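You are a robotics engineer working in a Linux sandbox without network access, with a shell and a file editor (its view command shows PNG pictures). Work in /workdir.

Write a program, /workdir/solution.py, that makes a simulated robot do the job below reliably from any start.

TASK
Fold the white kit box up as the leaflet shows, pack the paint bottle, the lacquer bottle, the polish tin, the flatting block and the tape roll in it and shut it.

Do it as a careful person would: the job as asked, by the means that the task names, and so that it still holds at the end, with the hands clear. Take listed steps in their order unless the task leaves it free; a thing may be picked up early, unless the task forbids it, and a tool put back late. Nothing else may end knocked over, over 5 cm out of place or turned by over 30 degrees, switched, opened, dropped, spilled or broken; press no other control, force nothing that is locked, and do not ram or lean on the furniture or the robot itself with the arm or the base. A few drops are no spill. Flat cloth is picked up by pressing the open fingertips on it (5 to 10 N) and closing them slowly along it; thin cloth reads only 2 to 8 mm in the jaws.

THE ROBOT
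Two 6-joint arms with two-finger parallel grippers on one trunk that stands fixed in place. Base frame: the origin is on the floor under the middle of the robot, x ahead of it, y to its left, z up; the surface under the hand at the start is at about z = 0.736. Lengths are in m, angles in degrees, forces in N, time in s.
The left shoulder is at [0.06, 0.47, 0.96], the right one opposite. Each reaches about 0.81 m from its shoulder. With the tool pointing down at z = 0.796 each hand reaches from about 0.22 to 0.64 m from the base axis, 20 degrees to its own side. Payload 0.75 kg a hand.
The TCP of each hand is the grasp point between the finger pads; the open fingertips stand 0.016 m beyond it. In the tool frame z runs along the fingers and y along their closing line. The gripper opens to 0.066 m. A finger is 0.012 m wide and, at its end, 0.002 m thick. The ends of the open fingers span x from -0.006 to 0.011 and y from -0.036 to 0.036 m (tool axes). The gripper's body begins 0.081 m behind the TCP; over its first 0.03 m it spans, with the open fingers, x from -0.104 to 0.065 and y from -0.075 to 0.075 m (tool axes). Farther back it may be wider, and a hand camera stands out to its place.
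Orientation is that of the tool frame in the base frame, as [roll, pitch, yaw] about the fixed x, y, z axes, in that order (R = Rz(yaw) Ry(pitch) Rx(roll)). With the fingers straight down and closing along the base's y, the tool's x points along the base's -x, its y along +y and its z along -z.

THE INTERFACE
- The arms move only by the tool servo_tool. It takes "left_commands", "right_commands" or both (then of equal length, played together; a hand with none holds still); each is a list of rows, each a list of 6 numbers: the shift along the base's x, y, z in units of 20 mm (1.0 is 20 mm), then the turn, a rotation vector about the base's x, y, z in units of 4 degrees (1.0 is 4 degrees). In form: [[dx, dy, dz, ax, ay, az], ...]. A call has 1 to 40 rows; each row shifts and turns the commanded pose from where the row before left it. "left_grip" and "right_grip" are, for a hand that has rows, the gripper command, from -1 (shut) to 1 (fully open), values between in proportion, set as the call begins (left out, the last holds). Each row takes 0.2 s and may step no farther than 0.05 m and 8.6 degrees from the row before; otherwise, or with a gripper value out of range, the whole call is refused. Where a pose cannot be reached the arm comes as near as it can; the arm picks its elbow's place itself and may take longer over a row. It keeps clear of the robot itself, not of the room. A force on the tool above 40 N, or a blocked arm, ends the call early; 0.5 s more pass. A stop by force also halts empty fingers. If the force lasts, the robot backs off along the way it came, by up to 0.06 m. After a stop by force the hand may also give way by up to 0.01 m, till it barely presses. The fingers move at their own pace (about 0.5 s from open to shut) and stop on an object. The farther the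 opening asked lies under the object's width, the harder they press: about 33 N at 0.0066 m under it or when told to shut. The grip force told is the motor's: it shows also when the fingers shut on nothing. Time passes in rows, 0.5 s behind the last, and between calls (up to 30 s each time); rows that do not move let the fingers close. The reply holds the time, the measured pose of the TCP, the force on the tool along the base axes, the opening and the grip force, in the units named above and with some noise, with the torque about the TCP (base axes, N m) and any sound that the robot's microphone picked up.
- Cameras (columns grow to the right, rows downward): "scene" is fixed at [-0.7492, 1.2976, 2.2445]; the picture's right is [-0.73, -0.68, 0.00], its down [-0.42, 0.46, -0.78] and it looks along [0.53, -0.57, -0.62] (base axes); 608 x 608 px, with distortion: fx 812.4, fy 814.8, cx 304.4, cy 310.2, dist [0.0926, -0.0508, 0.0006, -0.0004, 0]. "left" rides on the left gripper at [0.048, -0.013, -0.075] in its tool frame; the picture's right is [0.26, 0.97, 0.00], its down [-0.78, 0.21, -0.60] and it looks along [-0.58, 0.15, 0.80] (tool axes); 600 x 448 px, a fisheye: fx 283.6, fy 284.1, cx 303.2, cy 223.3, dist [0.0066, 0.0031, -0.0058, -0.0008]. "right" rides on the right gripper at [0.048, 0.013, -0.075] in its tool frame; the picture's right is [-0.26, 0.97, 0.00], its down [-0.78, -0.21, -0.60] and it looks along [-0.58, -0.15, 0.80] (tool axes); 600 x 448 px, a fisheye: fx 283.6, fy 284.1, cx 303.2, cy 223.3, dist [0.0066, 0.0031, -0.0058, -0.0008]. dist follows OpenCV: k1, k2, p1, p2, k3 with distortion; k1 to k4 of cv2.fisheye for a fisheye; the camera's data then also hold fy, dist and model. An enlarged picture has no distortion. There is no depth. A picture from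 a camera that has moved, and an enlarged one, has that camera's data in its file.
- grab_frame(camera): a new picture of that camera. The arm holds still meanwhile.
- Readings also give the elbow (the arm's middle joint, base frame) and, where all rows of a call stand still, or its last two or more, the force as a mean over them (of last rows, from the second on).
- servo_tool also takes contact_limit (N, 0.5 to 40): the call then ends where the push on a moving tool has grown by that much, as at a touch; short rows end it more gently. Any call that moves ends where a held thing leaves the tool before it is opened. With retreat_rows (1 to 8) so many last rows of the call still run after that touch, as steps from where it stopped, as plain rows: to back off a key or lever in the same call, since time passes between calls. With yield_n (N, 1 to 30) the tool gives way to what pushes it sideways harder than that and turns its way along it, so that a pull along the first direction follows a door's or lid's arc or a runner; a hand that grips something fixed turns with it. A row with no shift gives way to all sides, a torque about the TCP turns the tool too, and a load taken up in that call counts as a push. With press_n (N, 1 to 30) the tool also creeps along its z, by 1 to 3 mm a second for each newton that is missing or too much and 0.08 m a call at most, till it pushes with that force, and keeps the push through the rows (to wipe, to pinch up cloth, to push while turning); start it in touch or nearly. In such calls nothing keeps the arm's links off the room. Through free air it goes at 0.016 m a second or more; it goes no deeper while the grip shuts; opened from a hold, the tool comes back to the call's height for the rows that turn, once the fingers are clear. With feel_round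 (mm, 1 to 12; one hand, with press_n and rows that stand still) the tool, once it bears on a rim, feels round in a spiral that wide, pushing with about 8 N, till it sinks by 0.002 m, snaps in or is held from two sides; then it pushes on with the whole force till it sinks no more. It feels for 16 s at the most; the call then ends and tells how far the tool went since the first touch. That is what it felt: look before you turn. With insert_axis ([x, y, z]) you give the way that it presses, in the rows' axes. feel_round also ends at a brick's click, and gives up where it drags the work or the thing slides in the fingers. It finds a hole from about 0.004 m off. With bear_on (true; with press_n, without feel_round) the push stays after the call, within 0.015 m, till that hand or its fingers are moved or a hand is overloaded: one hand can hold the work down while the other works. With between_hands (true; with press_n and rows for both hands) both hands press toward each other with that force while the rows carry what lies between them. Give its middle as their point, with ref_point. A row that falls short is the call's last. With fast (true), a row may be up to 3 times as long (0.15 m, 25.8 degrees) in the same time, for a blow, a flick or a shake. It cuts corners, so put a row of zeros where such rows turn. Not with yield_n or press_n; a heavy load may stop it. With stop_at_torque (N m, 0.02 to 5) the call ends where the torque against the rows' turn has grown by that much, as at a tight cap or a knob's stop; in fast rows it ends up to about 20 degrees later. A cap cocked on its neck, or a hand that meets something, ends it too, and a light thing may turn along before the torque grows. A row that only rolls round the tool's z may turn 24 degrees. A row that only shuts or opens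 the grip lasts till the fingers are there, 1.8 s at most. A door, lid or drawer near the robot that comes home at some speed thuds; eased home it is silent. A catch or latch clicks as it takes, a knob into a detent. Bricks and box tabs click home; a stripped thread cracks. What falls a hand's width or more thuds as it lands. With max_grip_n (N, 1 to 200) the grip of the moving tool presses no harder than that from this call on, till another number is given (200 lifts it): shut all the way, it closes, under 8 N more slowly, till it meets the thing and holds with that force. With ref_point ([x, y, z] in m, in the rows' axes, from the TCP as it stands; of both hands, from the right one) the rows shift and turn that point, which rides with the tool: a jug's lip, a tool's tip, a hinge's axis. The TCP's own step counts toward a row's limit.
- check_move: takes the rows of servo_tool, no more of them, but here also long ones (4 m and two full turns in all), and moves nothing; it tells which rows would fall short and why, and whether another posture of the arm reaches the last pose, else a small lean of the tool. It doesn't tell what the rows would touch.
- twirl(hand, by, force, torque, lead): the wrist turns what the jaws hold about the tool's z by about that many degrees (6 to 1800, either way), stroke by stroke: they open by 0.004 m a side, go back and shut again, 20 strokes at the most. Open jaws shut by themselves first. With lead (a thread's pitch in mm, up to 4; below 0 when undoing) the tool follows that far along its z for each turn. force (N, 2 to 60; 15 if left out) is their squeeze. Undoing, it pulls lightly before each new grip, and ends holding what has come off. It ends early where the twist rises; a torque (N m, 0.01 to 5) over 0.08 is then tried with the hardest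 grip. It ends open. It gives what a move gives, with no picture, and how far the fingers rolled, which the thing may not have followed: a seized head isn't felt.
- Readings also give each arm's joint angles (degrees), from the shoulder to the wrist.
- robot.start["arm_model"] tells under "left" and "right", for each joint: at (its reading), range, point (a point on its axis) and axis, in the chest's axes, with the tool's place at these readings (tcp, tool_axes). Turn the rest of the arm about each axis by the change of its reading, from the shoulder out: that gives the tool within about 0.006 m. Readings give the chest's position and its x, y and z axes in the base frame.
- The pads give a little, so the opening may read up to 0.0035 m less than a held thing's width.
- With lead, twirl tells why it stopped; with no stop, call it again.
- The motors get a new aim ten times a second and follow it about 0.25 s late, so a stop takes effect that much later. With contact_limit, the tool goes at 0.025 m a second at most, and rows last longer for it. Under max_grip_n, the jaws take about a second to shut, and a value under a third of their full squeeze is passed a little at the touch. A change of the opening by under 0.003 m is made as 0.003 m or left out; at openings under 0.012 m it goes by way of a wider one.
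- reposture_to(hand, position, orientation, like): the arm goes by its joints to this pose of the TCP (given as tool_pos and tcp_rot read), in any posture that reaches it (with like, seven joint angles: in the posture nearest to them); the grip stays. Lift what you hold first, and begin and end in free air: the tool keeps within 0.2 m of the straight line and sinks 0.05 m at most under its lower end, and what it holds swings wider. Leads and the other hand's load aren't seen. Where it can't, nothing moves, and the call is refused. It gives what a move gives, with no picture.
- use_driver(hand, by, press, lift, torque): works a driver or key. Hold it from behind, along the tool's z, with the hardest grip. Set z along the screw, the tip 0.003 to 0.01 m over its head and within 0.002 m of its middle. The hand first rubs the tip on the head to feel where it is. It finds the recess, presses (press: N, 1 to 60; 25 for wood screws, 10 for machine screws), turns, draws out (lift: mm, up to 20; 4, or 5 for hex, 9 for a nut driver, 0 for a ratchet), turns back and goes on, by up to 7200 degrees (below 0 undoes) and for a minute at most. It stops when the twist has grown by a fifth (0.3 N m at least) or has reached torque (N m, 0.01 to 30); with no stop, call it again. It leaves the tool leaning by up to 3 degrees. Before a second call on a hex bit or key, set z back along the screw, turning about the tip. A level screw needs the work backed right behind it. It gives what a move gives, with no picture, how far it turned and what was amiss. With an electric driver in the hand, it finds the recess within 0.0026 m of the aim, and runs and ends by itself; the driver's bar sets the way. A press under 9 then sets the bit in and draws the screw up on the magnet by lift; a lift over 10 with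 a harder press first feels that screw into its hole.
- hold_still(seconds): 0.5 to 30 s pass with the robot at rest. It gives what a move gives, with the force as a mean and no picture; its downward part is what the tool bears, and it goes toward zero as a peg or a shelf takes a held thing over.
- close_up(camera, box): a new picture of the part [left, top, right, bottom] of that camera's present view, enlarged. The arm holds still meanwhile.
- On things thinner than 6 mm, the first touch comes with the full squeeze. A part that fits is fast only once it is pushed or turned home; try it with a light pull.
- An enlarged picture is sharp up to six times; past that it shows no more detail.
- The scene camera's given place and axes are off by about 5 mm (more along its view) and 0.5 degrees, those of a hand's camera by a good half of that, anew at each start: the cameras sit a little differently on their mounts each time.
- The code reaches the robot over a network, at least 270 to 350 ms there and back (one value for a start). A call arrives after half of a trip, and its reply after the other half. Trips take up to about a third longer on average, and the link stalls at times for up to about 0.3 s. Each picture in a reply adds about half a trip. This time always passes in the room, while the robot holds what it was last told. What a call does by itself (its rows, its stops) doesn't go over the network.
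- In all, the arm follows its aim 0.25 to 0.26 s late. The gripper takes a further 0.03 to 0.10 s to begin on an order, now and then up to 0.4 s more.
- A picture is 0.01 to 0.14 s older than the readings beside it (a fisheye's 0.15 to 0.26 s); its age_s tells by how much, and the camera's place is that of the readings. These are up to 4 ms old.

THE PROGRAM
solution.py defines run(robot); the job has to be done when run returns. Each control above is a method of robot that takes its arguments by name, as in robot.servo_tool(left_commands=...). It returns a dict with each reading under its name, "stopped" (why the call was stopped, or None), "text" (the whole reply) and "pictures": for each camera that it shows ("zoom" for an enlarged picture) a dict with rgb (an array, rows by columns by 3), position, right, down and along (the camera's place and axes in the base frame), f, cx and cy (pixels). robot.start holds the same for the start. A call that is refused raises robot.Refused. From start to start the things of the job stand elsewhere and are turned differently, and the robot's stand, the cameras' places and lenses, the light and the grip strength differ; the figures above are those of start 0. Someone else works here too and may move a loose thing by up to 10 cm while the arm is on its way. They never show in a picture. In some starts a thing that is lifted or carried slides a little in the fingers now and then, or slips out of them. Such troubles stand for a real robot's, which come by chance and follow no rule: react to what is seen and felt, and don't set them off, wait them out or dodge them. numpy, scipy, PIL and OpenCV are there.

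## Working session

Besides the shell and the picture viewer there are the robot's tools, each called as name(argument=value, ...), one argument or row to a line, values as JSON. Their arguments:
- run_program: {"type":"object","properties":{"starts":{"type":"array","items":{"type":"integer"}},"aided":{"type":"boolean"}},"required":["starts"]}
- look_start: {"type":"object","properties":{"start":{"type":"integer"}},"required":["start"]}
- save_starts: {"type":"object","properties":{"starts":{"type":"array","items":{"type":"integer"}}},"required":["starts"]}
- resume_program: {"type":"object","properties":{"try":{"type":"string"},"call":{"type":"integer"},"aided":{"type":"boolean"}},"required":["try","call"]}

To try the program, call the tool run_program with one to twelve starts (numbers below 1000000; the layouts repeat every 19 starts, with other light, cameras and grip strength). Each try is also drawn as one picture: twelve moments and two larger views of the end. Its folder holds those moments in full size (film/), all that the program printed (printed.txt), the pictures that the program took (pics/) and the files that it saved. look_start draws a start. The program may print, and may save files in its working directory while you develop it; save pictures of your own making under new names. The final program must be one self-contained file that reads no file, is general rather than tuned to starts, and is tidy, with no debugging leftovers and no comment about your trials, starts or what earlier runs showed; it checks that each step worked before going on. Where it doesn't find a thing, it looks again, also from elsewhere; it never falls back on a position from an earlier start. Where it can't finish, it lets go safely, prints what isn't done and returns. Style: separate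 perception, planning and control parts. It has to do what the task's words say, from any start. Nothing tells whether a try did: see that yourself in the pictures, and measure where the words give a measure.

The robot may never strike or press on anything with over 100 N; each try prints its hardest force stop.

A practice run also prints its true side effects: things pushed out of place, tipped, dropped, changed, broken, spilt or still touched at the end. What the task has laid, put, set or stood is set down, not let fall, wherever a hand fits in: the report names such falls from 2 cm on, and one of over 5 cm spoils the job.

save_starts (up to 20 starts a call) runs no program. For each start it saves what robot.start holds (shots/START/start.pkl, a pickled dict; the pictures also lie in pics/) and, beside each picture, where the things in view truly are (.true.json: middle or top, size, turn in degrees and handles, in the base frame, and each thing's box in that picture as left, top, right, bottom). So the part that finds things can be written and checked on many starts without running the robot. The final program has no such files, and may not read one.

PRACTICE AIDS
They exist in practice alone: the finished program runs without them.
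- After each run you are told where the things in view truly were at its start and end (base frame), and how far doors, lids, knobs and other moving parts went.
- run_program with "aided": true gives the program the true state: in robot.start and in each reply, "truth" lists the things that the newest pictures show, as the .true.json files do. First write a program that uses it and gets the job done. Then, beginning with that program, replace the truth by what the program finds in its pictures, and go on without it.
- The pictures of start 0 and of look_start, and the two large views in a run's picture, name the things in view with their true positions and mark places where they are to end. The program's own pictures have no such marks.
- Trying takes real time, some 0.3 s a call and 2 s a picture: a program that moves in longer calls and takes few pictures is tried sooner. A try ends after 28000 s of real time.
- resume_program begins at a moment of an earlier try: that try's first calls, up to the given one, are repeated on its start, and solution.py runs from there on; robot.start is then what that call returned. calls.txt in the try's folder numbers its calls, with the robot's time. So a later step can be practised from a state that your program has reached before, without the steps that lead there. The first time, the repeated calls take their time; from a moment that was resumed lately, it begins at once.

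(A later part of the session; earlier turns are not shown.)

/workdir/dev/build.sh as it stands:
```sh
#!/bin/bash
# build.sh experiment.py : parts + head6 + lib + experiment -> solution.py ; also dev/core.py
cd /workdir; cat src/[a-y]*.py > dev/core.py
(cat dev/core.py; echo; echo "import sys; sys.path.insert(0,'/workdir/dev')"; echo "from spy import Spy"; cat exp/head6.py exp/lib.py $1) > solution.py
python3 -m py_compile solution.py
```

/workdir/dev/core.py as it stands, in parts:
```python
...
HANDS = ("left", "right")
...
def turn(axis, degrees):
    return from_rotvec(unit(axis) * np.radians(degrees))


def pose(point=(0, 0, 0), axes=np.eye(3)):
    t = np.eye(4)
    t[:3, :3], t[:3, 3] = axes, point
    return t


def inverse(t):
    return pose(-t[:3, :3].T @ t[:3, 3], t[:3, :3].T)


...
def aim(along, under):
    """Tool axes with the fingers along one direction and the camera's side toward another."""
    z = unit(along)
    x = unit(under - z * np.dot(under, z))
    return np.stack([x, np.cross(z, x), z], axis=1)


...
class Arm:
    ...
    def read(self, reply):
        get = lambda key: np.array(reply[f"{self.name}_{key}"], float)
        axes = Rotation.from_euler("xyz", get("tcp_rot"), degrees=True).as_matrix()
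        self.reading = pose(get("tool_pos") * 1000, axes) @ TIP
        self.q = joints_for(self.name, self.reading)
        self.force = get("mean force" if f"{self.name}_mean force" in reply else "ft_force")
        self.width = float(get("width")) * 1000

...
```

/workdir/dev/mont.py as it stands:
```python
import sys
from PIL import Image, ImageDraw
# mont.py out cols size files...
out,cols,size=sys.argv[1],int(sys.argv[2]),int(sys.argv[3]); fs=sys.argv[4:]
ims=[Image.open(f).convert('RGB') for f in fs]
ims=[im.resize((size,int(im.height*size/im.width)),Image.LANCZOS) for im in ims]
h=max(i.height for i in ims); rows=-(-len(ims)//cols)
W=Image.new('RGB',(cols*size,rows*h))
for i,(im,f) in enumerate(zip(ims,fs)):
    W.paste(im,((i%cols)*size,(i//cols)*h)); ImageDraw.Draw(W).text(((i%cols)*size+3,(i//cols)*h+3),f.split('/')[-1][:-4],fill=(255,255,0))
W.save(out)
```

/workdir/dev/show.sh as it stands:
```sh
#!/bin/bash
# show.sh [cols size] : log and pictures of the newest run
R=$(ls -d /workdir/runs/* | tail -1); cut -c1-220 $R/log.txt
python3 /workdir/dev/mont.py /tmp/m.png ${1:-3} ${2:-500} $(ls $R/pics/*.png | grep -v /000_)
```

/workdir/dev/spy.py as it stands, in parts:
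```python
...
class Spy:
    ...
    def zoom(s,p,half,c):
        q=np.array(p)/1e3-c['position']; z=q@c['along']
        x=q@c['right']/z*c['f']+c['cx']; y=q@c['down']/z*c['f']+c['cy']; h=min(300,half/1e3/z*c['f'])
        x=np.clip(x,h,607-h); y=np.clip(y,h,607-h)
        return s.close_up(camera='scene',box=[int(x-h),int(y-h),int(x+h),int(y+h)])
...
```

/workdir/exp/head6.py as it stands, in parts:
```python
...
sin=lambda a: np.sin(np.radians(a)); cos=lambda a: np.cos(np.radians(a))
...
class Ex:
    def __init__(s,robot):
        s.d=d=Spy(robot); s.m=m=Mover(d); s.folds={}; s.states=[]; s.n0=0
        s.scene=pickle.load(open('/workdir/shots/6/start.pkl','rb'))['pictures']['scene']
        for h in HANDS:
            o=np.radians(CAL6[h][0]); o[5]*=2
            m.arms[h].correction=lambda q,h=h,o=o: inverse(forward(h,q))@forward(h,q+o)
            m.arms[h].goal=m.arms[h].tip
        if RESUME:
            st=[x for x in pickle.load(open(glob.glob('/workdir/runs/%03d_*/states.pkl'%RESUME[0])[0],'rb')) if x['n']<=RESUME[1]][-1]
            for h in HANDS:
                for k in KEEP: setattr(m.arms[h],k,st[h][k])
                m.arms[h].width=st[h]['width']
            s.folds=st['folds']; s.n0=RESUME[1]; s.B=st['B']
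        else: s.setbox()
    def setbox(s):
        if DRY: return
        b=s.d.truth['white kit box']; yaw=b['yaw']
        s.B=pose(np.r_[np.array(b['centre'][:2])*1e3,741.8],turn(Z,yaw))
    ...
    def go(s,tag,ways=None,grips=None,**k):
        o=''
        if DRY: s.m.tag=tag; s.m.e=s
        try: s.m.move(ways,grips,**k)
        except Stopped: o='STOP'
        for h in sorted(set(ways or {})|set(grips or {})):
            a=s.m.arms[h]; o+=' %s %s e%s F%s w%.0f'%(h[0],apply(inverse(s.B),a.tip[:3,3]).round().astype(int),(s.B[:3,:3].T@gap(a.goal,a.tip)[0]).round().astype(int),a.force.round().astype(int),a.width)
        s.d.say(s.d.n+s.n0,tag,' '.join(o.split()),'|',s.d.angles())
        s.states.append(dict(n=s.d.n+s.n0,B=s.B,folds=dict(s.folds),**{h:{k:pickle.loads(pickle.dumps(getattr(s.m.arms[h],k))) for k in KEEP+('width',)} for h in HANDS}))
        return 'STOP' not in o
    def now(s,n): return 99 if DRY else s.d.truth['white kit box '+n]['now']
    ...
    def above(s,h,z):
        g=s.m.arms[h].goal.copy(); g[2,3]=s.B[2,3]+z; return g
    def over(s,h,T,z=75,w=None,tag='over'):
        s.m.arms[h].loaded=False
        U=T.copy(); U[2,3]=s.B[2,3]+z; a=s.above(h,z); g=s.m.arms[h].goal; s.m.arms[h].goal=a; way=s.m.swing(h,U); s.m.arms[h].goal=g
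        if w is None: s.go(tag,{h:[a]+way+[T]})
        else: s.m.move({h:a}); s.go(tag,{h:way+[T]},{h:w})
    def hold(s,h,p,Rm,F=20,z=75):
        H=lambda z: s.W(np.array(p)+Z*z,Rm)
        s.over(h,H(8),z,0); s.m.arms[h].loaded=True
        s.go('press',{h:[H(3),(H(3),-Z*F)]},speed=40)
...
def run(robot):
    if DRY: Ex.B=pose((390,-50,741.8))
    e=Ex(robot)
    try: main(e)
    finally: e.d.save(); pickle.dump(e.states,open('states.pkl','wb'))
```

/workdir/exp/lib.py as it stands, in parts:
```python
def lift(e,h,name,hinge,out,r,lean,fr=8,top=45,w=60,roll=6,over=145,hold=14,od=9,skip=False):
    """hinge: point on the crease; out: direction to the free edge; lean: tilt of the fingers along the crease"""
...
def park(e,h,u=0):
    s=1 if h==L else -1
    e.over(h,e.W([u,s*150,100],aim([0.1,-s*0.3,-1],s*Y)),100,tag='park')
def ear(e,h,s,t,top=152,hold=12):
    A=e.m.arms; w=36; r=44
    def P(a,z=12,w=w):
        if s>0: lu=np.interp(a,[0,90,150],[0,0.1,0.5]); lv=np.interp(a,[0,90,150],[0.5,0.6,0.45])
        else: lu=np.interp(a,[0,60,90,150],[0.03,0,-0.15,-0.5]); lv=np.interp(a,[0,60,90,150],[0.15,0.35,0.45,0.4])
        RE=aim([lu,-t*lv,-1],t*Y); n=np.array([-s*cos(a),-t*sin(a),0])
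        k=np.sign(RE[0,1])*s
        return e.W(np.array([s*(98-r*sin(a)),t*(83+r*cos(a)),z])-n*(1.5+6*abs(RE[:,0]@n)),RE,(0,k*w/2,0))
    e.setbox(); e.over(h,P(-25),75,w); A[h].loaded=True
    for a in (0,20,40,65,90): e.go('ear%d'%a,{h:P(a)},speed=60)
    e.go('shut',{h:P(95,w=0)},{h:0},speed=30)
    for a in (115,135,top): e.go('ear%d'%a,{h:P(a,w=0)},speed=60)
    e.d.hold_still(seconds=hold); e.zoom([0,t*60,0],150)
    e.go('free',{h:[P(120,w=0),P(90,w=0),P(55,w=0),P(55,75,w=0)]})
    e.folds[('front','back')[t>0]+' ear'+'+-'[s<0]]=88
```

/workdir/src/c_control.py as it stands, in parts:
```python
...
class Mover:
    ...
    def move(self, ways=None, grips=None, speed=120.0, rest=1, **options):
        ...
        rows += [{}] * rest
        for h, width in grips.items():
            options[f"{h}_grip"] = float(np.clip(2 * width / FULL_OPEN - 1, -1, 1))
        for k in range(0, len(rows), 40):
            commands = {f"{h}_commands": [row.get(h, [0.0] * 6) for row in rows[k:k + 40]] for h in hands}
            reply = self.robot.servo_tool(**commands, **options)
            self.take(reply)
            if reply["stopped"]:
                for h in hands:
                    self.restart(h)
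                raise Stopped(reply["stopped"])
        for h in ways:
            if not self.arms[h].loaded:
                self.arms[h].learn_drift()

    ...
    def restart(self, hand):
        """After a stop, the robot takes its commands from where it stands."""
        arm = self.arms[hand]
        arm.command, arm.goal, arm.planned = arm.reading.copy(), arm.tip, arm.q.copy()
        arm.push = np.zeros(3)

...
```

View /tmp/m.png

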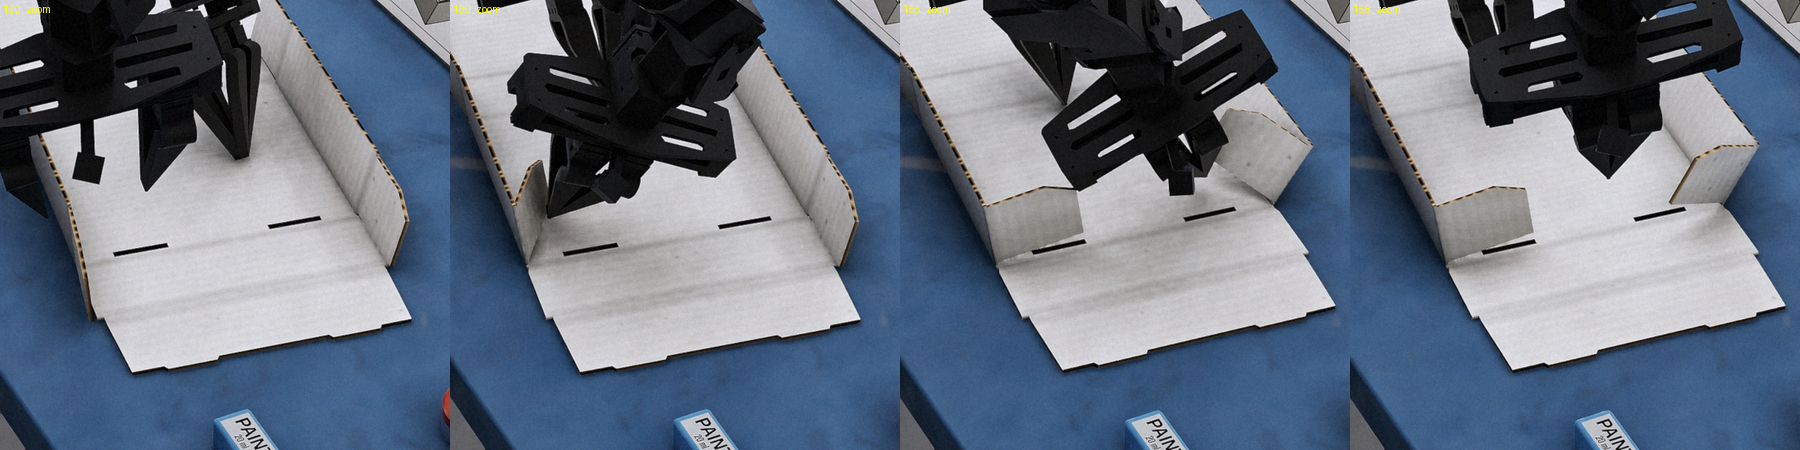

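```bash
cd /workdir
python3 - <<'EOF'
p='/workdir/exp/lib.py'; s=open(p).read()
s=s[:s.index('def ear(')]+'''def ear(e,h,s,t,top=150,hold=12):
    A=e.m.arms; w=38; r=44 if t<0 else 42
    def P(a,z=None,w=w):
        n=np.array([-s*cos(a),-t*sin(a),0])
        if z is None: z=np.interp(a,[0,60,110,150],[12,13,16,10])
        near=s<0 and t<0
        first=np.array([0.03*(s<0),-t*(np.interp(a,[0,90],[0.15,0.4]) if near else 0.55),0])
        share=np.clip((a-60)/50 if s<0 else (a-100)/40,0,1)
        RE=aim(first*(1-share)+n*0.5*share-Z,turn(Z,s*t*np.interp(a,[110,150],[0,52]))@(t*Y))
        return e.W(np.array([s*(98-r*sin(a)),t*(83+r*cos(a)),z])-n*(1.5+6*abs(RE[:,0]@n)),RE,(0,s*t*w/2,0))
    e.setbox(); e.over(h,P(-25),75,w); A[h].loaded=True
    e.go('ear65',{h:[P(a) for a in (0,20,40,65)]},speed=60)
    e.go('ear110',{h:[P(a) for a in (90,110)]},speed=60)
    e.go('shut',{h:P(112,w=0)},{h:0},speed=30)
    e.go('ear',{h:[P(a,w=0) for a in (125,138,top)]},speed=60)
    e.d.hold_still(seconds=hold); e.zoom([0,t*60,0],150)
    e.go('free',{h:[P(130,w=0),P(110,w=0),P(85,w=0),P(60,w=0),P(50,75,w=0)]})
    e.folds[('front','back')[t>0]+' ear'+'+-'[s<0]]=88
def front(e):
    h=R; A=e.m.arms[h]; W=e.W; w=50
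    RR=aim([0,0.1,-1],-X); P=lambda v,z: W([0,v,z],RR,(0,-w/2,0)); F=lambda v,z: e.B[:3,:3]@[0,v,z]
    e.setbox(); e.over(h,P(-205,6),75,w); A.loaded=True
    e.go('in',{h:[P(-201,-1.5),(P(-201,-1.5),-Z*3),(P(-194.5,-1.5),F(8,-5))]},speed=30)
    e.go('arc',{h:[(P(-141-53.5*cos(a)+7*min(1,a/15)**.5,53.5*sin(a)*1.2-1.5),F(8*cos(a),-8*sin(a)+min(3,.2*a)+2)) for a in (4,8,16,24,32,45)]},speed=30)
    e.go('off',{h:P(-208,30)}); e.zoom([0,-110,0],130)
def roll(e):
    h=R; A=e.m.arms[h]; W=e.W; e.setbox()
    def chainp(f,g,d=37): return np.array([0,-86.5-51.2*cos(f)-6.8*cos(f+g/2)-d*cos(f+g)-2*sin(f+g),51.2*sin(f)+6.8*sin(f+g/2)+d*sin(f+g)-2*cos(f+g)])
    B=lambda p,lean,w=0: W(p,aim([0,lean,-1],-X),(0,w/2+1,0))
    e.go('shut',{h:B([0,-210,25],0.5)},{h:0})
    e.go('under',{h:[B([0,-203,4],0.5),B([0,-185,6],0.5)]},speed=60)
    for f in (15,30,45,60,75,90): e.go('f%d'%f,{h:B(chainp(f,f),0.5 if f<70 else 0.3)},speed=60)
    e.zoom([0,-80,20],120)
    e.go('open',{h:B(chainp(90,90),0.1,56)},{h:56},speed=40)
    for g in (105,120,135): e.go('g%d'%g,{h:B(chainp(90,g,38)+Y*(g-90)/10,0.05,56)},speed=40)
    e.zoom([0,-80,20],120)
    for w in (44,32,22,14,0): e.go('w%d'%w,{h:W([0,-89+max(w,11)/2,20],aim([0,0.02,-1],-X))},{h:w},speed=30,rest=4)
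    e.zoom([0,-80,20],120)
    e.go('open',None,{h:36},rest=4); e.go('up',{h:e.above(h,90)}); e.zoom([0,-80,20],120)
'''
open(p,'w').write(s)
EOF
cat > exp/e11.py <<'EOF'
def main(e):
    W=e.W; A=e.m.arms
    e.zoom([0,-20,0],170)
    RL=aim([0.2,-0.6,-1],Y); RR=aim([0,0.6,-1],-Y)
    e.hold(R,[0,-125,0],RR,8); e.hold(L,[-40,-5,0],RL,8)
    e.B=pose((416,-52,741.8))
    e.go('drag',{L:(W([-40,-5,3],RL),-Z*8),R:(W([0,-125,3],RR),-Z*8)},speed=40); e.setbox()
    e.go('press',{L:(A[L].tip,-Z*20),R:W([0,-150,30],RR)})
    park(e,R,120)
    lift(e,R,'right side',[96.5,-20,0],X,51,Y*0.6,roll=2); e.folds['side+']=83
    park(e,R,100); park(e,R,-120); e.setbox(); e.hold(L,[35,-5,0],aim([0.15,-0.7,-1],Y-X),z=55)
    lift(e,R,'left side',[-96.5,-20,0],-X,51,Y*0.2); e.folds['side-']=83
    park(e,R,-100); e.setbox(); e.hold(L,[0,68,0],aim([0.1,-0.65,-1],Y),z=55)
    for s in (-1,1): ear(e,R,s,-1)
    park(e,R); park(e,L); e.setbox(); e.hold(R,[0,-60,0],aim([0.1,0.45,-1],-Y))
    for s in (-1,1): ear(e,L,s,1)
    park(e,L); park(e,R); e.setbox(); e.hold(L,[0,60,0],aim([0.1,-0.55,-1],Y))
    e.zoom([0,-110,0],130)
    front(e); roll(e)
EOF
dev/build.sh exp/e11.py; python3 dev/dry.py
```

```text
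!! arc {'l rail/r f-': 14}
!! ear {'l mount/r mount': 4}
!! free {'l mount/r mount': 6}
!! f90 {'l mount/r rail': 16}
!! w44 {'l mount/r rail': 14}
```

```bash
cd /workdir && sed -i 's/e.hold(R,\[0,-60,0\],aim(\[0.1,0.45,-1\],-Y))/e.hold(R,[0,-68,0],aim([0.05,0.65,-1],-Y))/; s/e.hold(L,\[0,60,0\],aim(\[0.1,-0.55,-1\],Y))/e.hold(L,[0,64,0],aim([0.1,-0.6,-1],Y))/' exp/e11.py; dev/build.sh exp/e11.py; python3 dev/dry.py
```

```text
!! arc {'l rail/r f-': 14}
```

run_program(
  starts=[6],
  aided=true,
)

```text
start 6: the program ran to its end; ended at 332 s after 123 calls; force stops 1, the hardest at 40 N; side effects: kit box is still touched; picture: runs/032_start6/film.png
truly, at the start (base frame, m): white kit box middle [0.39, -0.05, 0.742], turned 0.0 degrees; paint bottle middle [0.35, -0.336, 0.751], turned -85.0 degrees; white kit box inside top [0.39, -0.049, 0.743], turned 0.0 degrees; lacquer bottle middle [0.384, -0.455, 0.751], turned -91.0 degrees; polish tin middle [0.49, -0.34, 0.75], turned 131.0 degrees; flatting block middle [0.283, 0.336, 0.75], turned -37.0 degrees; tape roll middle [0.444, 0.369, 0.749], turned 100.0 degrees; white kit box back wall middle [0.39, 0.062, 0.742], turned to -0.0 degrees (shut 90.0, open 0.0); white kit box left back ear middle [0.268, 0.062, 0.742], turned to 0.0 degrees (shut 90.0, open 0.0); white kit box lid middle [0.39, 0.169, 0.742], turned to 0.0 degrees (shut 90.0, open 0.0); white kit box left lid wing middle [0.279, 0.172, 0.742], turned to 0.0 degrees (shut 90.0, open 0.0); white kit box left side middle [0.268, -0.05, 0.742], turned to 0.0 degrees (shut 90.0, open 0.0); white kit box right back ear middle [0.512, 0.061, 0.742], turned to 0.0 degrees (shut 90.0, open 0.0); white kit box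 right lid wing middle [0.502, 0.172, 0.742], turned to 0.0 degrees (shut 90.0, open 0.0); white kit box left front ear middle [0.268, -0.163, 0.742], turned to -0.0 degrees (shut 90.0, open 0.0); white kit box right side middle [0.512, -0.05, 0.742], turned to 0.0 degrees (shut 90.0, open 0.0)
truly, at the end (base frame, m): white kit box middle [0.4, -0.034, 0.742], turned 0.0 degrees; paint bottle middle [0.35, -0.336, 0.751], turned -85.0 degrees; white kit box inside top [0.4, -0.032, 0.743], turned 0.0 degrees; lacquer bottle middle [0.384, -0.455, 0.751], turned -91.0 degrees; polish tin middle [0.49, -0.34, 0.75], turned 131.0 degrees; flatting block middle [0.283, 0.336, 0.75], turned -37.0 degrees; tape roll middle [0.444, 0.369, 0.749], turned 100.0 degrees; white kit box back wall middle [0.399, 0.078, 0.742], turned to 0.0 degrees (shut 90.0, open 0.0); white kit box left back ear middle [0.326, 0.049, 0.773], turned to 88.6 degrees (shut 90.0, open 0.0); white kit box right front ear middle [0.473, -0.118, 0.772], turned to 87.6 degrees (shut 90.0, open 0.0); white kit box right back ear middle [0.498, 0.078, 0.767], turned to 4.4 degrees (shut 90.0, open 0.0); white kit box left front ear middle [0.326, -0.129, 0.772], turned to 66.9 degrees (shut 90.0, open 0.0); white kit box front wall middle [0.401, -0.146, 0.742], turned to 0.0 degrees (shut 90.0, open 0.0); white kit box left side middle [0.298, -0.035, 0.767], turned to 78.1 degrees (shut 90.0, open 0.0); white kit box right side middle [0.501, -0.033, 0.767], turned to 80.7 degrees (shut 90.0, open 0.0); white kit box wall top middle [0.401, -0.175, 0.742], turned to 0.1 degrees (shut 90.0, open 0.0)
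truly, parts that move: white kit box back wall turns from 90 (shut) to 0 (open) degrees: -0 at the start, -0 to -0 on the way, 0 at the end; white kit box left back ear turns from 90 (shut) to 0 (open) degrees: 0 at the start, -0.6 to 148.1 on the way, 88.6 at the end; white kit box lid turns from 90 (shut) to 0 (open) degrees: 0 at the start, 0 to 0 on the way, -0 at the end; white kit box left lid wing turns from 90 (shut) to 0 (open) degrees: 0 at the start, 0 to 0 on the way, 0 at the end; white kit box left side turns from 90 (shut) to 0 (open) degrees: 0 at the start, 0 to 138.8 on the way, 78.1 at the end; white kit box right back ear turns from 90 (shut) to 0 (open) degrees: 0 at the start, -4 to 15.9 on the way, 4.4 at the end; white kit box right lid wing turns from 90 (shut) to 0 (open) degrees: 0 at the start, 0 to 0 on the way, 0 at the end; white kit box left front ear turns from 90 (shut) to 0 (open) degrees: -0 at the start, -8.8 to 135 on the way, 66.9 at the end
```

```bash
cd /workdir; dev/show.sh 5 380 | grep -v -e over -e park
```

```text
4 press r [ 1 -124 5] e[1 1 2] F[ 3 1 15] w0 |  box [391, -50, 742] 0 0
7 press l [-40 -4 4] e[0 1 1] F[-1 2 13] w0 |  box [391, -49, 742] 0 0
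8 drag l [-48 -7 4] e[-8 -2 1] F[-14 14 16] w0 r [ -4 -123 4] e[-4 2 1] F[-16 -8 20] w0 |  box [408, -52, 742] 2 0
9 press l [-40 -6 4] e[0 0 0] F[ 8 -8 24] w0 r [ 0 -150 30] e[0 0 0] F[ 9 6 -8] w0 |  box [408, -52, 742] 2 0
13 in r [117 -15 4] e[-1 0 1] F[29 11 -2] w60 |  box [408, -52, 742] 2 0
14 arc r [78 -8 28] e[-16 7 -10] F[19 12 -7] w60 |  box [407, -52, 742] 1 0
15 off r [130 -15 36] e[0 0 1] F[-22 -12 3] w60 |  box [407, -52, 742] 1 0
18 in r [118 -15 4] e[0 0 1] F[25 8 0] w60 |  box [407, -52, 742] 1 0
19 arc r [78 -9 28] e[-16 6 -11] F[18 12 -6] w60 | rs=3.7 box [407, -52, 742] 1 0
20 off r [131 -14 36] e[2 0 1] F[-20 -11 2] w60 | rs=3.7 box [407, -52, 742] 1 0
23 in r [117 -15 4] e[-1 0 1] F[26 10 -1] w60 | rs=4.0 box [407, -52, 742] 1 0
24 arc r [ 95 -15 43] e[1 0 4] F[24 8 0] w61 | rs=56.5 box [407, -52, 742] 1 0
25 off r [129 -12 36] e[0 3 1] F[-20 -11 3] w60 | rs=25.6 box [407, -52, 742] 1 0
26 fold r [ 41 -51 32] e[ 6 -1 5] F[19 7 -3] w60 | rfe=-1.0 rs=135.0 box [407, -52, 742] 1 0
29 free r [ 94 -49 79] e[0 1 0] F[-2 0 -7] w60 | rfe=-1.2 rs=80.7 box [406, -52, 742] 1 0
34 press l [36 -4 3] e[1 1 0] F[ 12 -11 23] w0 | rbe=-1.2 rfe=-1.2 rs=80.7 box [403, -47, 742] 1 0
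37 in r [-117 -14 5] e[1 0 2] F[-13 -9 10] w60 | rbe=-1.2 rfe=-1.2 rs=80.7 box [403, -47, 742] 1 0
38 arc r [-81 -17 42] e[13 -3 3] F[-2 -1 -8] w60 | ls=11.2 rbe=-1.2 rfe=-1.2 rs=80.5 box [408, -45, 742] 1 0
39 off r [-130 -14 37] e[0 0 2] F[ 8 11 -5] w60 | ls=11.2 rbe=-1.2 rfe=-1.2 rs=80.5 box [408, -45, 742] 1 0
40 fold r [-38 -46 30] e[-3 3 3] F[-14 -11 11] w60 | lfe=-4.9 ls=137.6 rbe=-1.2 rfe=-1.1 rs=80.4 box [411, -43, 742] 1 0
43 free r [-94 -47 80] e[0 2 1] F[ 0 -2 -9] w60 | lbe=-0.6 lfe=-0.6 ls=82.6 rbe=-1.2 rfe=-1.1 rs=80.4 box [411, -43, 742] 1 0
47 press l [-2 68 3] e[-2 0 0] F[ 10 -13 18] w0 | lbe=-0.6 lfe=-0.6 ls=82.6 rbe=-1.2 rs=80.4 box [407, -41, 742] 1 0
50 ear65 r [ -44 -109 13] e[-2 -1 -2] F[-9 -7 6] w38 | lbe=-0.6 lfe=62.2 ls=86.1 rbe=-1.2 rs=80.4 box [407, -40, 742] 1 0
51 ear110 r [-37 -75 12] e[-1 -1 -1] F[-11 -8 4] w38 | lbe=-0.6 lfe=110.0 ls=81.4 rbe=-1.2 rs=80.4 box [407, -40, 742] 1 0
52 shut r [-44 -72 25] e[11 0 9] F[17 8 -3] w0 | lbe=-0.6 lfe=102.2 ls=64.7 rbe=-1.2 rs=80.4 box [406, -40, 742] 1 0
53 ear r [-58 -42 19] e[12 7 9] F[1 2 5] w0 | lbe=-0.6 lfe=134.4 ls=63.6 rbe=-1.2 rs=80.4 box [406, -40, 742] 1 0
56 free r [ -67 -115 77] e[1 1 2] F[ 0 -2 -9] w0 | lbe=-0.6 lfe=66.9 ls=66.6 rbe=-1.2 rs=80.4 box [404, -41, 742] 0 0
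59 ear65 r [ 43 -109 14] e[ 2 -2 1] F[14 4 -7] w38 | lbe=-0.6 lfe=66.9 rbe=-1.1 rfe=63.0 rs=82.5 box [404, -41, 742] 0 0
60 ear110 r [ 35 -75 15] e[ 0 -1 0] F[-9 -8 5] w38 | lbe=-0.6 lfe=66.9 rbe=-1.1 rfe=108.8 rs=79.6 box [404, -41, 742] 0 0
61 shut r [ 56 -73 16] e[1 0 0] F[-13 -7 4] w0 | lbe=-0.6 ls=66.6 rbe=-1.1 rfe=111.4 rs=73.5 box [404, -41, 742] 0 0
62 ear r [ 71 -49 8] e[ 1 0 -2] F[-10 -11 4] w0 | lbe=-0.6 ls=66.6 rbe=-1.1 rfe=146.7 rs=68.4 box [404, -41, 742] 0 0
65 free r [ 69 -114 72] e[ 1 1 -3] F[-1 0 -8] w0 | lbe=-0.6 ls=66.6 rbe=-1.1 rfe=87.7 rs=67.7 box [405, -41, 742] 0 0
70 press r [ 0 -67 5] e[0 1 2] F[ 8 7 25] w0 | lfe=66.9 ls=66.6 rfe=87.6 rs=67.7 box [401, -34, 742] 1 0
73 ear65 l [-44 107 12] e[-1 1 -2] F[-8 8 6] w38 | lbe=62.2 lfe=66.9 ls=85.1 rfe=87.6 box [401, -34, 742] 1 0
74 ear110 l [-37 75 11] e[ 1 0 -1] F[-9 10 3] w38 | lbe=109.3 lfe=66.9 ls=81.8 rfe=87.6 rs=67.7 box [401, -34, 742] 1 0
75 shut l [-55 74 14] e[ 2 1 -1] F[11 -9 -7] w0 | lbe=109.9 lfe=66.9 ls=78.4 rfe=87.6 rs=67.7 box [401, -34, 742] 1 0
76 ear l [-70 50 10] e[1 0 0] F[-10 12 4] w0 | lbe=147.0 lfe=66.9 ls=78.4 rfe=87.6 rs=67.7 box [401, -34, 742] 1 0
79 free l [-69 113 74] e[ 1 -1 -1] F[ 8 -9 -7] w0 | lbe=88.6 lfe=66.9 ls=78.1 rfe=87.6 rs=67.7 box [401, -34, 742] 1 0
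82 ear65 l [ 74 119 46] e[31 12 33] F[ 8 14 16] w38 | lfe=66.9 ls=78.1 rbe=15.9 rfe=87.6 box [400, -34, 742] 1 0
   # 83 stopped in row 3 (left hand): the force on the tool passed its limit at 40 N (the readings are from after the stop); the commanded pose is now the measured one ['stopped in row 3 (left hand): the force on the too
83 ear110 STOP l [ 80 118 45] e[0 0 0] F[ 8 -4 0] w38 | lfe=66.9 ls=78.1 rbe=11.5 rfe=87.6 box [401, -35, 742] 0 0
84 shut l [59 70 29] e[ 2 -4 14] F[-12 10 3] w0 | lfe=66.9 ls=78.1 rbe=4.4 rfe=87.6 rs=80.7 box [401, -35, 742] 0 0
85 ear l [73 47 24] e[ 2 -3 14] F[-11 13 3] w0 | lfe=66.9 ls=78.1 rbe=4.4 rfe=87.6 rs=80.7 box [401, -35, 742] 0 0
88 free l [ 72 109 87] e[ 2 -6 12] F[-1 0 -7] w0 | lfe=66.9 ls=78.1 rbe=4.4 rfe=87.6 rs=80.7 box [401, -35, 742] 0 0
93 press l [-2 64 3] e[-2 0 0] F[ 12 -12 19] w0 | lbe=88.6 ls=78.1 rbe=4.4 rfe=87.6 rs=80.7 box [401, -35, 742] 0 0
97 in r [ 2 -156 11] e[ 2 14 10] F[-4 -4 4] w50 | lbe=88.6 lfe=66.9 ls=78.1 rbe=4.4 rfe=87.6 box [400, -34, 742] 0 0
98 arc r [ 5 -134 59] e[ 5 13 13] F[-1 -1 -7] w50 | lbe=88.6 lfe=66.9 ls=78.1 rbe=4.4 rfe=87.6 box [400, -34, 742] 0 0
99 off r [ 7 -178 43] e[ 7 5 10] F[12 9 -5] w50 | lbe=88.6 lfe=66.9 ls=78.1 rbe=4.4 rfe=87.6 box [400, -34, 742] 0 0
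101 shut r [ 5 -205 33] e[5 5 9] F[2 2 4] w0 | lbe=88.6 lfe=66.9 ls=78.1 rbe=4.4 rs=80.7 box [400, -34, 742] 0 0
102 under r [ 6 -182 15] e[ 6 4 10] F[-9 -5 5] w0 | lbe=88.6 lfe=66.9 ls=78.1 rbe=4.4 rfe=87.6 box [400, -34, 742] 0 0
103 f15 r [ 8 -172 43] e[ 8 4 11] F[-1 -1 -8] w0 | lbe=88.6 lfe=66.9 ls=78.1 rbe=4.4 rfe=87.6 box [400, -34, 742] 0 0
104 f30 r [ 7 -152 72] e[ 7 5 11] F[ 0 -1 -8] w0 | lbe=88.6 lfe=66.9 ls=78.1 rbe=4.4 rfe=87.6 box [400, -34, 742] 0 0
105 f45 r [ 7 -124 90] e[ 7 4 11] F[-1 -1 -8] w0 | lbe=88.6 lfe=66.9 ls=78.1 rbe=4.4 rfe=87.6 box [400, -34, 742] 0 0
106 f60 r [ 7 -92 94] e[ 7 4 10] F[-11 -8 0] w0 | lbe=88.6 lfe=66.9 ls=78.1 rbe=4.4 rfe=87.6 rs=80.7 box [400, -34, 742] 0 0
107 f75 r [ 6 -63 85] e[ 6 4 10] F[-11 -10 0] w0 | lbe=88.6 lfe=66.9 ls=78.1 rbe=4.4 rfe=87.6 rs=80.7 box [400, -34, 742] 0 0
108 f90 r [ 6 -41 67] e[ 6 4 10] F[ -9 -10 3] w0 | lbe=88.6 lfe=66.9 ls=78.1 rbe=4.4 rfe=87.6 rs=80.7 box [400, -34, 742] 0 0
110 open r [ 7 -69 66] e[ 7 5 11] F[-11 -11 0] w56 | lbe=88.6 lfe=66.9 ls=78.1 rbe=4.4 rfe=87.6 rs=80.7 box [400, -34, 742] 0 0
111 g105 r [ 7 -66 57] e[ 7 5 11] F[-10 -12 1] w56 | lbe=88.6 lfe=66.9 ls=78.1 rbe=4.4 rfe=87.6 rs=80.7 box [400, -34, 742] 0 0
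112 g120 r [ 6 -67 47] e[ 6 6 11] F[2 2 4] w56 | lbe=88.6 lfe=66.9 rbe=4.4 rfe=87.6 rs=80.7 box [400, -34, 742] 0 0
113 g135 r [ 4 -70 38] e[ 4 6 11] F[2 3 5] w56 | lbe=88.6 lfe=66.9 rbe=4.4 rfe=87.6 rs=80.7 box [400, -34, 742] 0 0
115 w44 r [ 6 -63 30] e[ 6 4 10] F[-11 -12 2] w44 | lbe=88.6 lfe=66.9 rbe=4.4 rfe=87.6 rs=80.7 box [400, -34, 742] 0 0
116 w32 r [ 6 -68 29] e[6 5 9] F[12 13 -5] w32 | lbe=88.6 lfe=66.9 rbe=4.4 rfe=87.6 rs=80.7 box [400, -34, 742] 0 0
117 w22 r [ 6 -72 30] e[ 6 6 10] F[12 13 -5] w22 | lbe=88.6 lfe=66.9 rbe=4.4 rfe=87.6 rs=80.7 box [400, -34, 742] 0 0
118 w14 r [ 6 -76 30] e[ 6 6 10] F[13 13 -5] w14 | lbe=88.6 lfe=66.9 rbe=4.4 rfe=87.6 rs=80.7 box [400, -34, 742] 0 0
119 w0 r [ 7 -77 30] e[ 7 6 10] F[11 12 -6] w0 | lbe=88.6 lfe=66.9 rbe=4.4 rfe=87.6 rs=80.7 box [400, -34, 742] 0 0
121 open r [ 7 -77 30] e[ 7 6 10] F[10 11 -6] w36 | lbe=88.6 lfe=66.9 rbe=4.4 rfe=87.6 rs=80.7 box [400, -34, 742] 0 0
122 up r [ 7 -78 100] e[ 7 5 10] F[-1 -1 -6] w36 | lbe=88.6 lfe=66.9 ls=78.1 rbe=4.4 rfe=87.6 rs=80.7 box [400, -34, 742] 0 0
```

View /tmp/m.png

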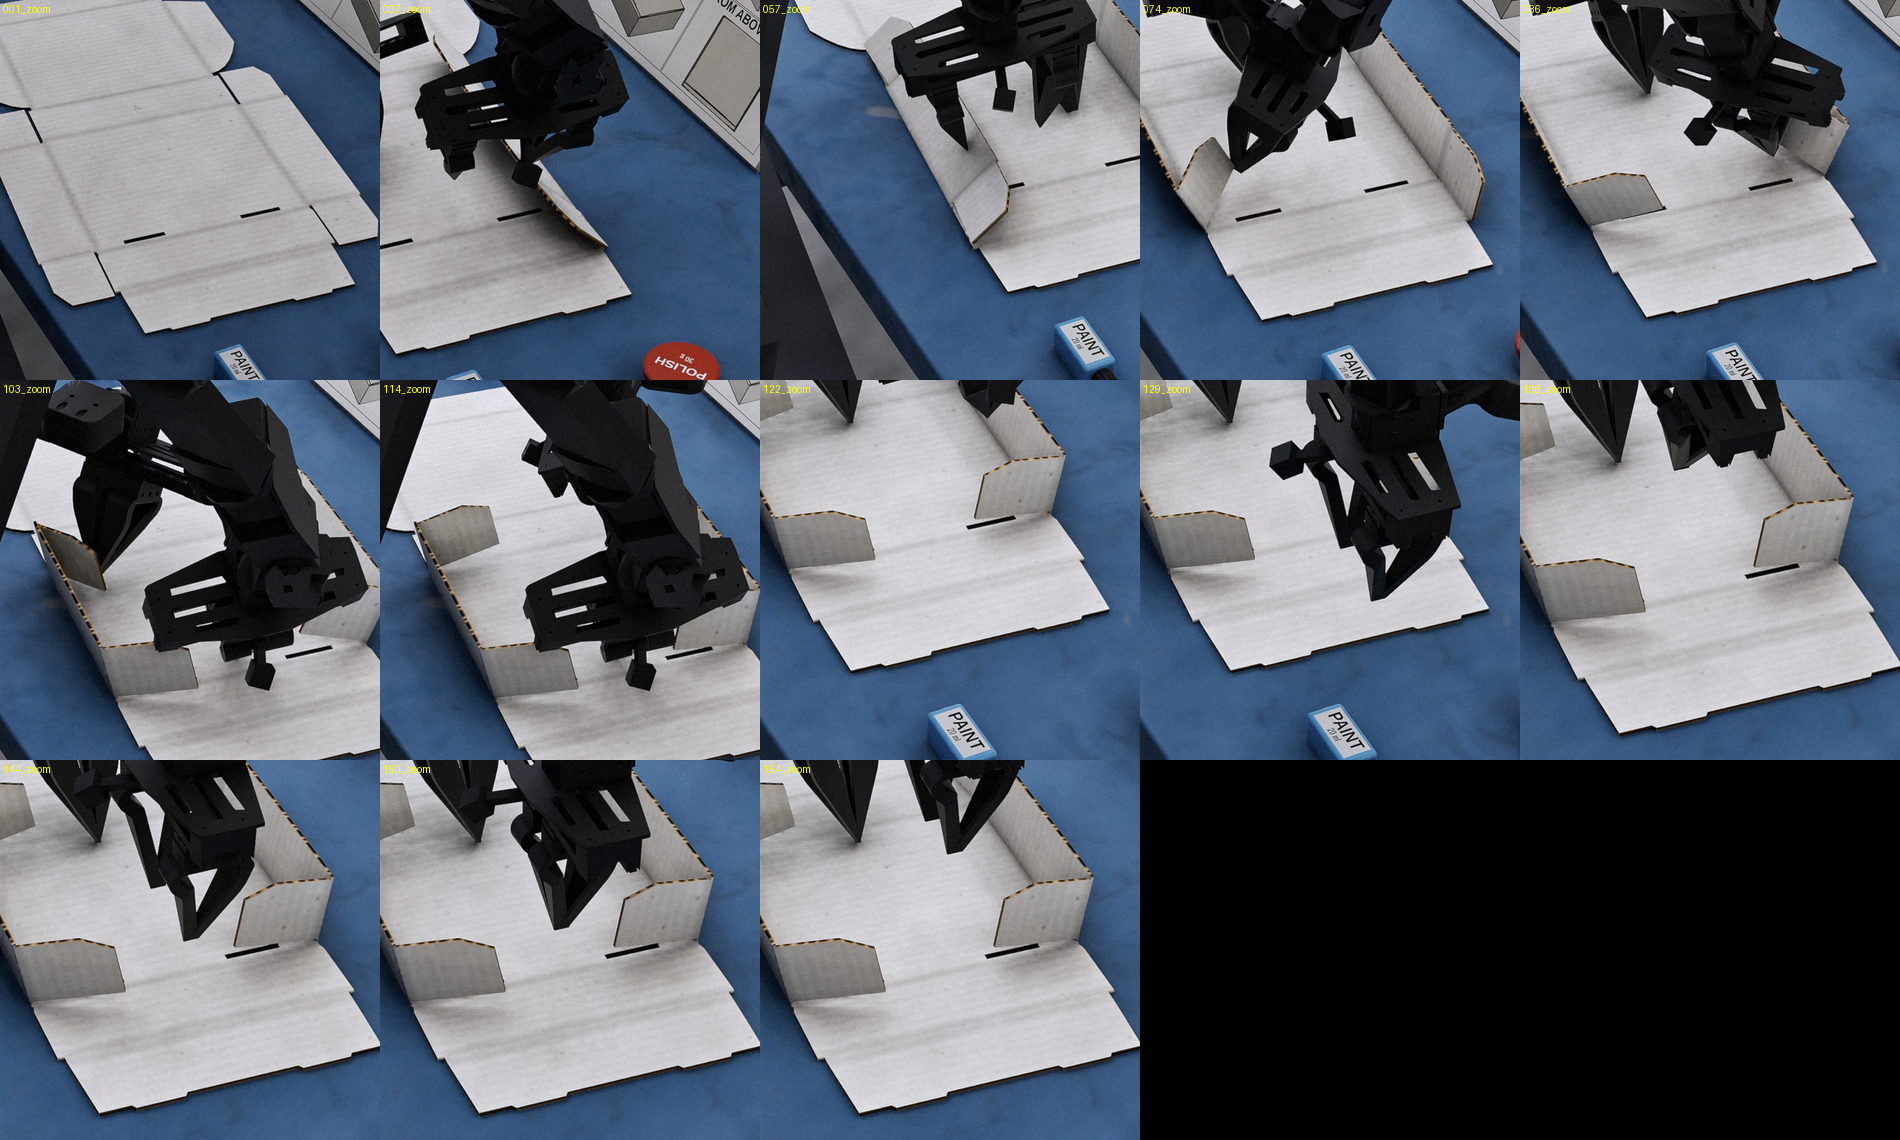

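```bash
cd /workdir
python3 - <<'EOF'
p='/workdir/src/c_control.py'; s=open(p).read()
s=s.replace("""                for h in hands:
                    self.restart(h)""","""                for h in HANDS:
                    self.restart(h)""")
open(p,'w').write(s)
p='/workdir/exp/lib.py'; s=open(p).read()
s=s.replace("""    e.go('shut',{h:P(112,w=0)},{h:0},speed=30)
    e.go('ear',{h:[P(a,w=0) for""","""    e.go('ear',{h:[P(a) for""").replace("[P(130,w=0),P(110,w=0),P(85,w=0),P(60,w=0),P(50,75,w=0)]","[P(130),P(110),P(90),e.B@pose(Y*t*22)@inverse(e.B)@P(90),e.B@pose(Y*t*40)@inverse(e.B)@P(90,75)]").replace("e.over(h,P(-25),75,w)","e.over(h,P(-40),75,w)").replace("np.interp(a,[110,150],[0,52])","np.interp(a,[105,150],[0,48])")
open(p,'w').write(s)
p='/workdir/exp/head6.py'; s=open(p).read()
s=s.replace("        return 'STOP' not in o","        if 'STOP' in o: s.zoom([0,0,0],200); raise SystemExit")
s=s.replace("    try: main(e)\n","    try: main(e)\n    except SystemExit: pass\n")
open(p,'w').write(s)
EOF
cat > exp/e13.py <<'EOF'
RESUME=(32,47)
def main(e):
    W=e.W; A=e.m.arms
    e.zoom([0,-60,0],150)
    for s in (-1,1): ear(e,R,s,-1)
    park(e,R); park(e,L); e.setbox(); e.hold(R,[0,-68,0],aim([0.05,0.65,-1],-Y))
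    for s in (-1,1): ear(e,L,s,1)
    park(e,L); park(e,R); e.setbox(); e.hold(L,[0,64,0],aim([0.1,-0.6,-1],Y))
    e.zoom([0,-110,0],130)
    front(e); roll(e)
EOF
dev/build.sh exp/e13.py; python3 dev/dry.py
```

```text
!! ear {'l mount/r mount': 14}
```

resume_program(
  try="032_start6",
  call=47,
  aided=true,
)

```text
start 6: the program ran to its end; ended at 322 s after 73 calls; force stops 0; side effects: kit box is still touched; picture: runs/033_start6/film.png
truly, at the start (base frame, m): white kit box middle [0.39, -0.05, 0.742], turned 0.0 degrees; paint bottle middle [0.35, -0.336, 0.751], turned -85.0 degrees; white kit box inside top [0.39, -0.049, 0.743], turned 0.0 degrees; lacquer bottle middle [0.384, -0.455, 0.751], turned -91.0 degrees; polish tin middle [0.49, -0.34, 0.75], turned 131.0 degrees; flatting block middle [0.283, 0.336, 0.75], turned -37.0 degrees; tape roll middle [0.444, 0.369, 0.749], turned 100.0 degrees; white kit box back wall middle [0.39, 0.062, 0.742], turned to -0.0 degrees (shut 90.0, open 0.0); white kit box left back ear middle [0.268, 0.062, 0.742], turned to 0.0 degrees (shut 90.0, open 0.0); white kit box lid middle [0.39, 0.169, 0.742], turned to 0.0 degrees (shut 90.0, open 0.0); white kit box left lid wing middle [0.279, 0.172, 0.742], turned to 0.0 degrees (shut 90.0, open 0.0); white kit box left side middle [0.268, -0.05, 0.742], turned to 0.0 degrees (shut 90.0, open 0.0); white kit box right back ear middle [0.512, 0.061, 0.742], turned to 0.0 degrees (shut 90.0, open 0.0); white kit box right lid wing middle [0.502, 0.172, 0.742], turned to 0.0 degrees (shut 90.0, open 0.0); white kit box left front ear middle [0.268, -0.163, 0.742], turned to -0.0 degrees (shut 90.0, open 0.0); white kit box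 right side middle [0.512, -0.05, 0.742], turned to 0.0 degrees (shut 90.0, open 0.0)
truly, at the end (base frame, m): white kit box middle [0.401, -0.036, 0.742], turned 2.0 degrees; paint bottle middle [0.35, -0.336, 0.751], turned -85.0 degrees; white kit box inside top [0.401, -0.034, 0.743], turned 2.0 degrees; lacquer bottle middle [0.384, -0.455, 0.751], turned -91.0 degrees; polish tin middle [0.49, -0.34, 0.75], turned 131.0 degrees; flatting block middle [0.283, 0.336, 0.75], turned -37.0 degrees; tape roll middle [0.444, 0.369, 0.749], turned 100.0 degrees; white kit box back wall middle [0.398, 0.077, 0.742], turned to 0.0 degrees (shut 90.0, open 0.0); white kit box inner wall middle [0.404, -0.15, 0.795], turned to 14.5 degrees (shut 90.0, open 0.0); white kit box left back ear middle [0.324, 0.047, 0.774], turned to 87.6 degrees (shut 90.0, open 0.0); white kit box right back ear middle [0.475, 0.05, 0.774], turned to 88.6 degrees (shut 90.0, open 0.0); white kit box wall top middle [0.405, -0.165, 0.771], turned to 79.8 degrees (shut 90.0, open 0.0); white kit box front wall middle [0.404, -0.144, 0.755], turned to 30.4 degrees (shut 90.0, open 0.0); white kit box right front ear middle [0.479, -0.117, 0.774], turned to 90.3 degrees (shut 90.0, open 0.0); white kit box left front ear middle [0.329, -0.121, 0.774], turned to 89.3 degrees (shut 90.0, open 0.0); white kit box left side middle [0.298, -0.038, 0.767], turned to 75.5 degrees (shut 90.0, open 0.0)
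truly, parts that move: white kit box back wall turns from 90 (shut) to 0 (open) degrees: -0 at the start, -0 to -0 on the way, 0 at the end; white kit box left back ear turns from 90 (shut) to 0 (open) degrees: 0 at the start, -0.6 to 146.5 on the way, 87.6 at the end; white kit box lid turns from 90 (shut) to 0 (open) degrees: 0 at the start, 0 to 0 on the way, -0 at the end; white kit box left lid wing turns from 90 (shut) to 0 (open) degrees: 0 at the start, 0 to 0 on the way, 0 at the end; white kit box left side turns from 90 (shut) to 0 (open) degrees: 0 at the start, 0 to 138.8 on the way, 75.5 at the end; white kit box right back ear turns from 90 (shut) to 0 (open) degrees: 0 at the start, -1.2 to 148.4 on the way, 88.6 at the end; white kit box right lid wing turns from 90 (shut) to 0 (open) degrees: 0 at the start, 0 to 0 on the way, 0 at the end; white kit box left front ear turns from 90 (shut) to 0 (open) degrees: -0 at the start, -8.8 to 149.2 on the way, 89.3 at the end
```

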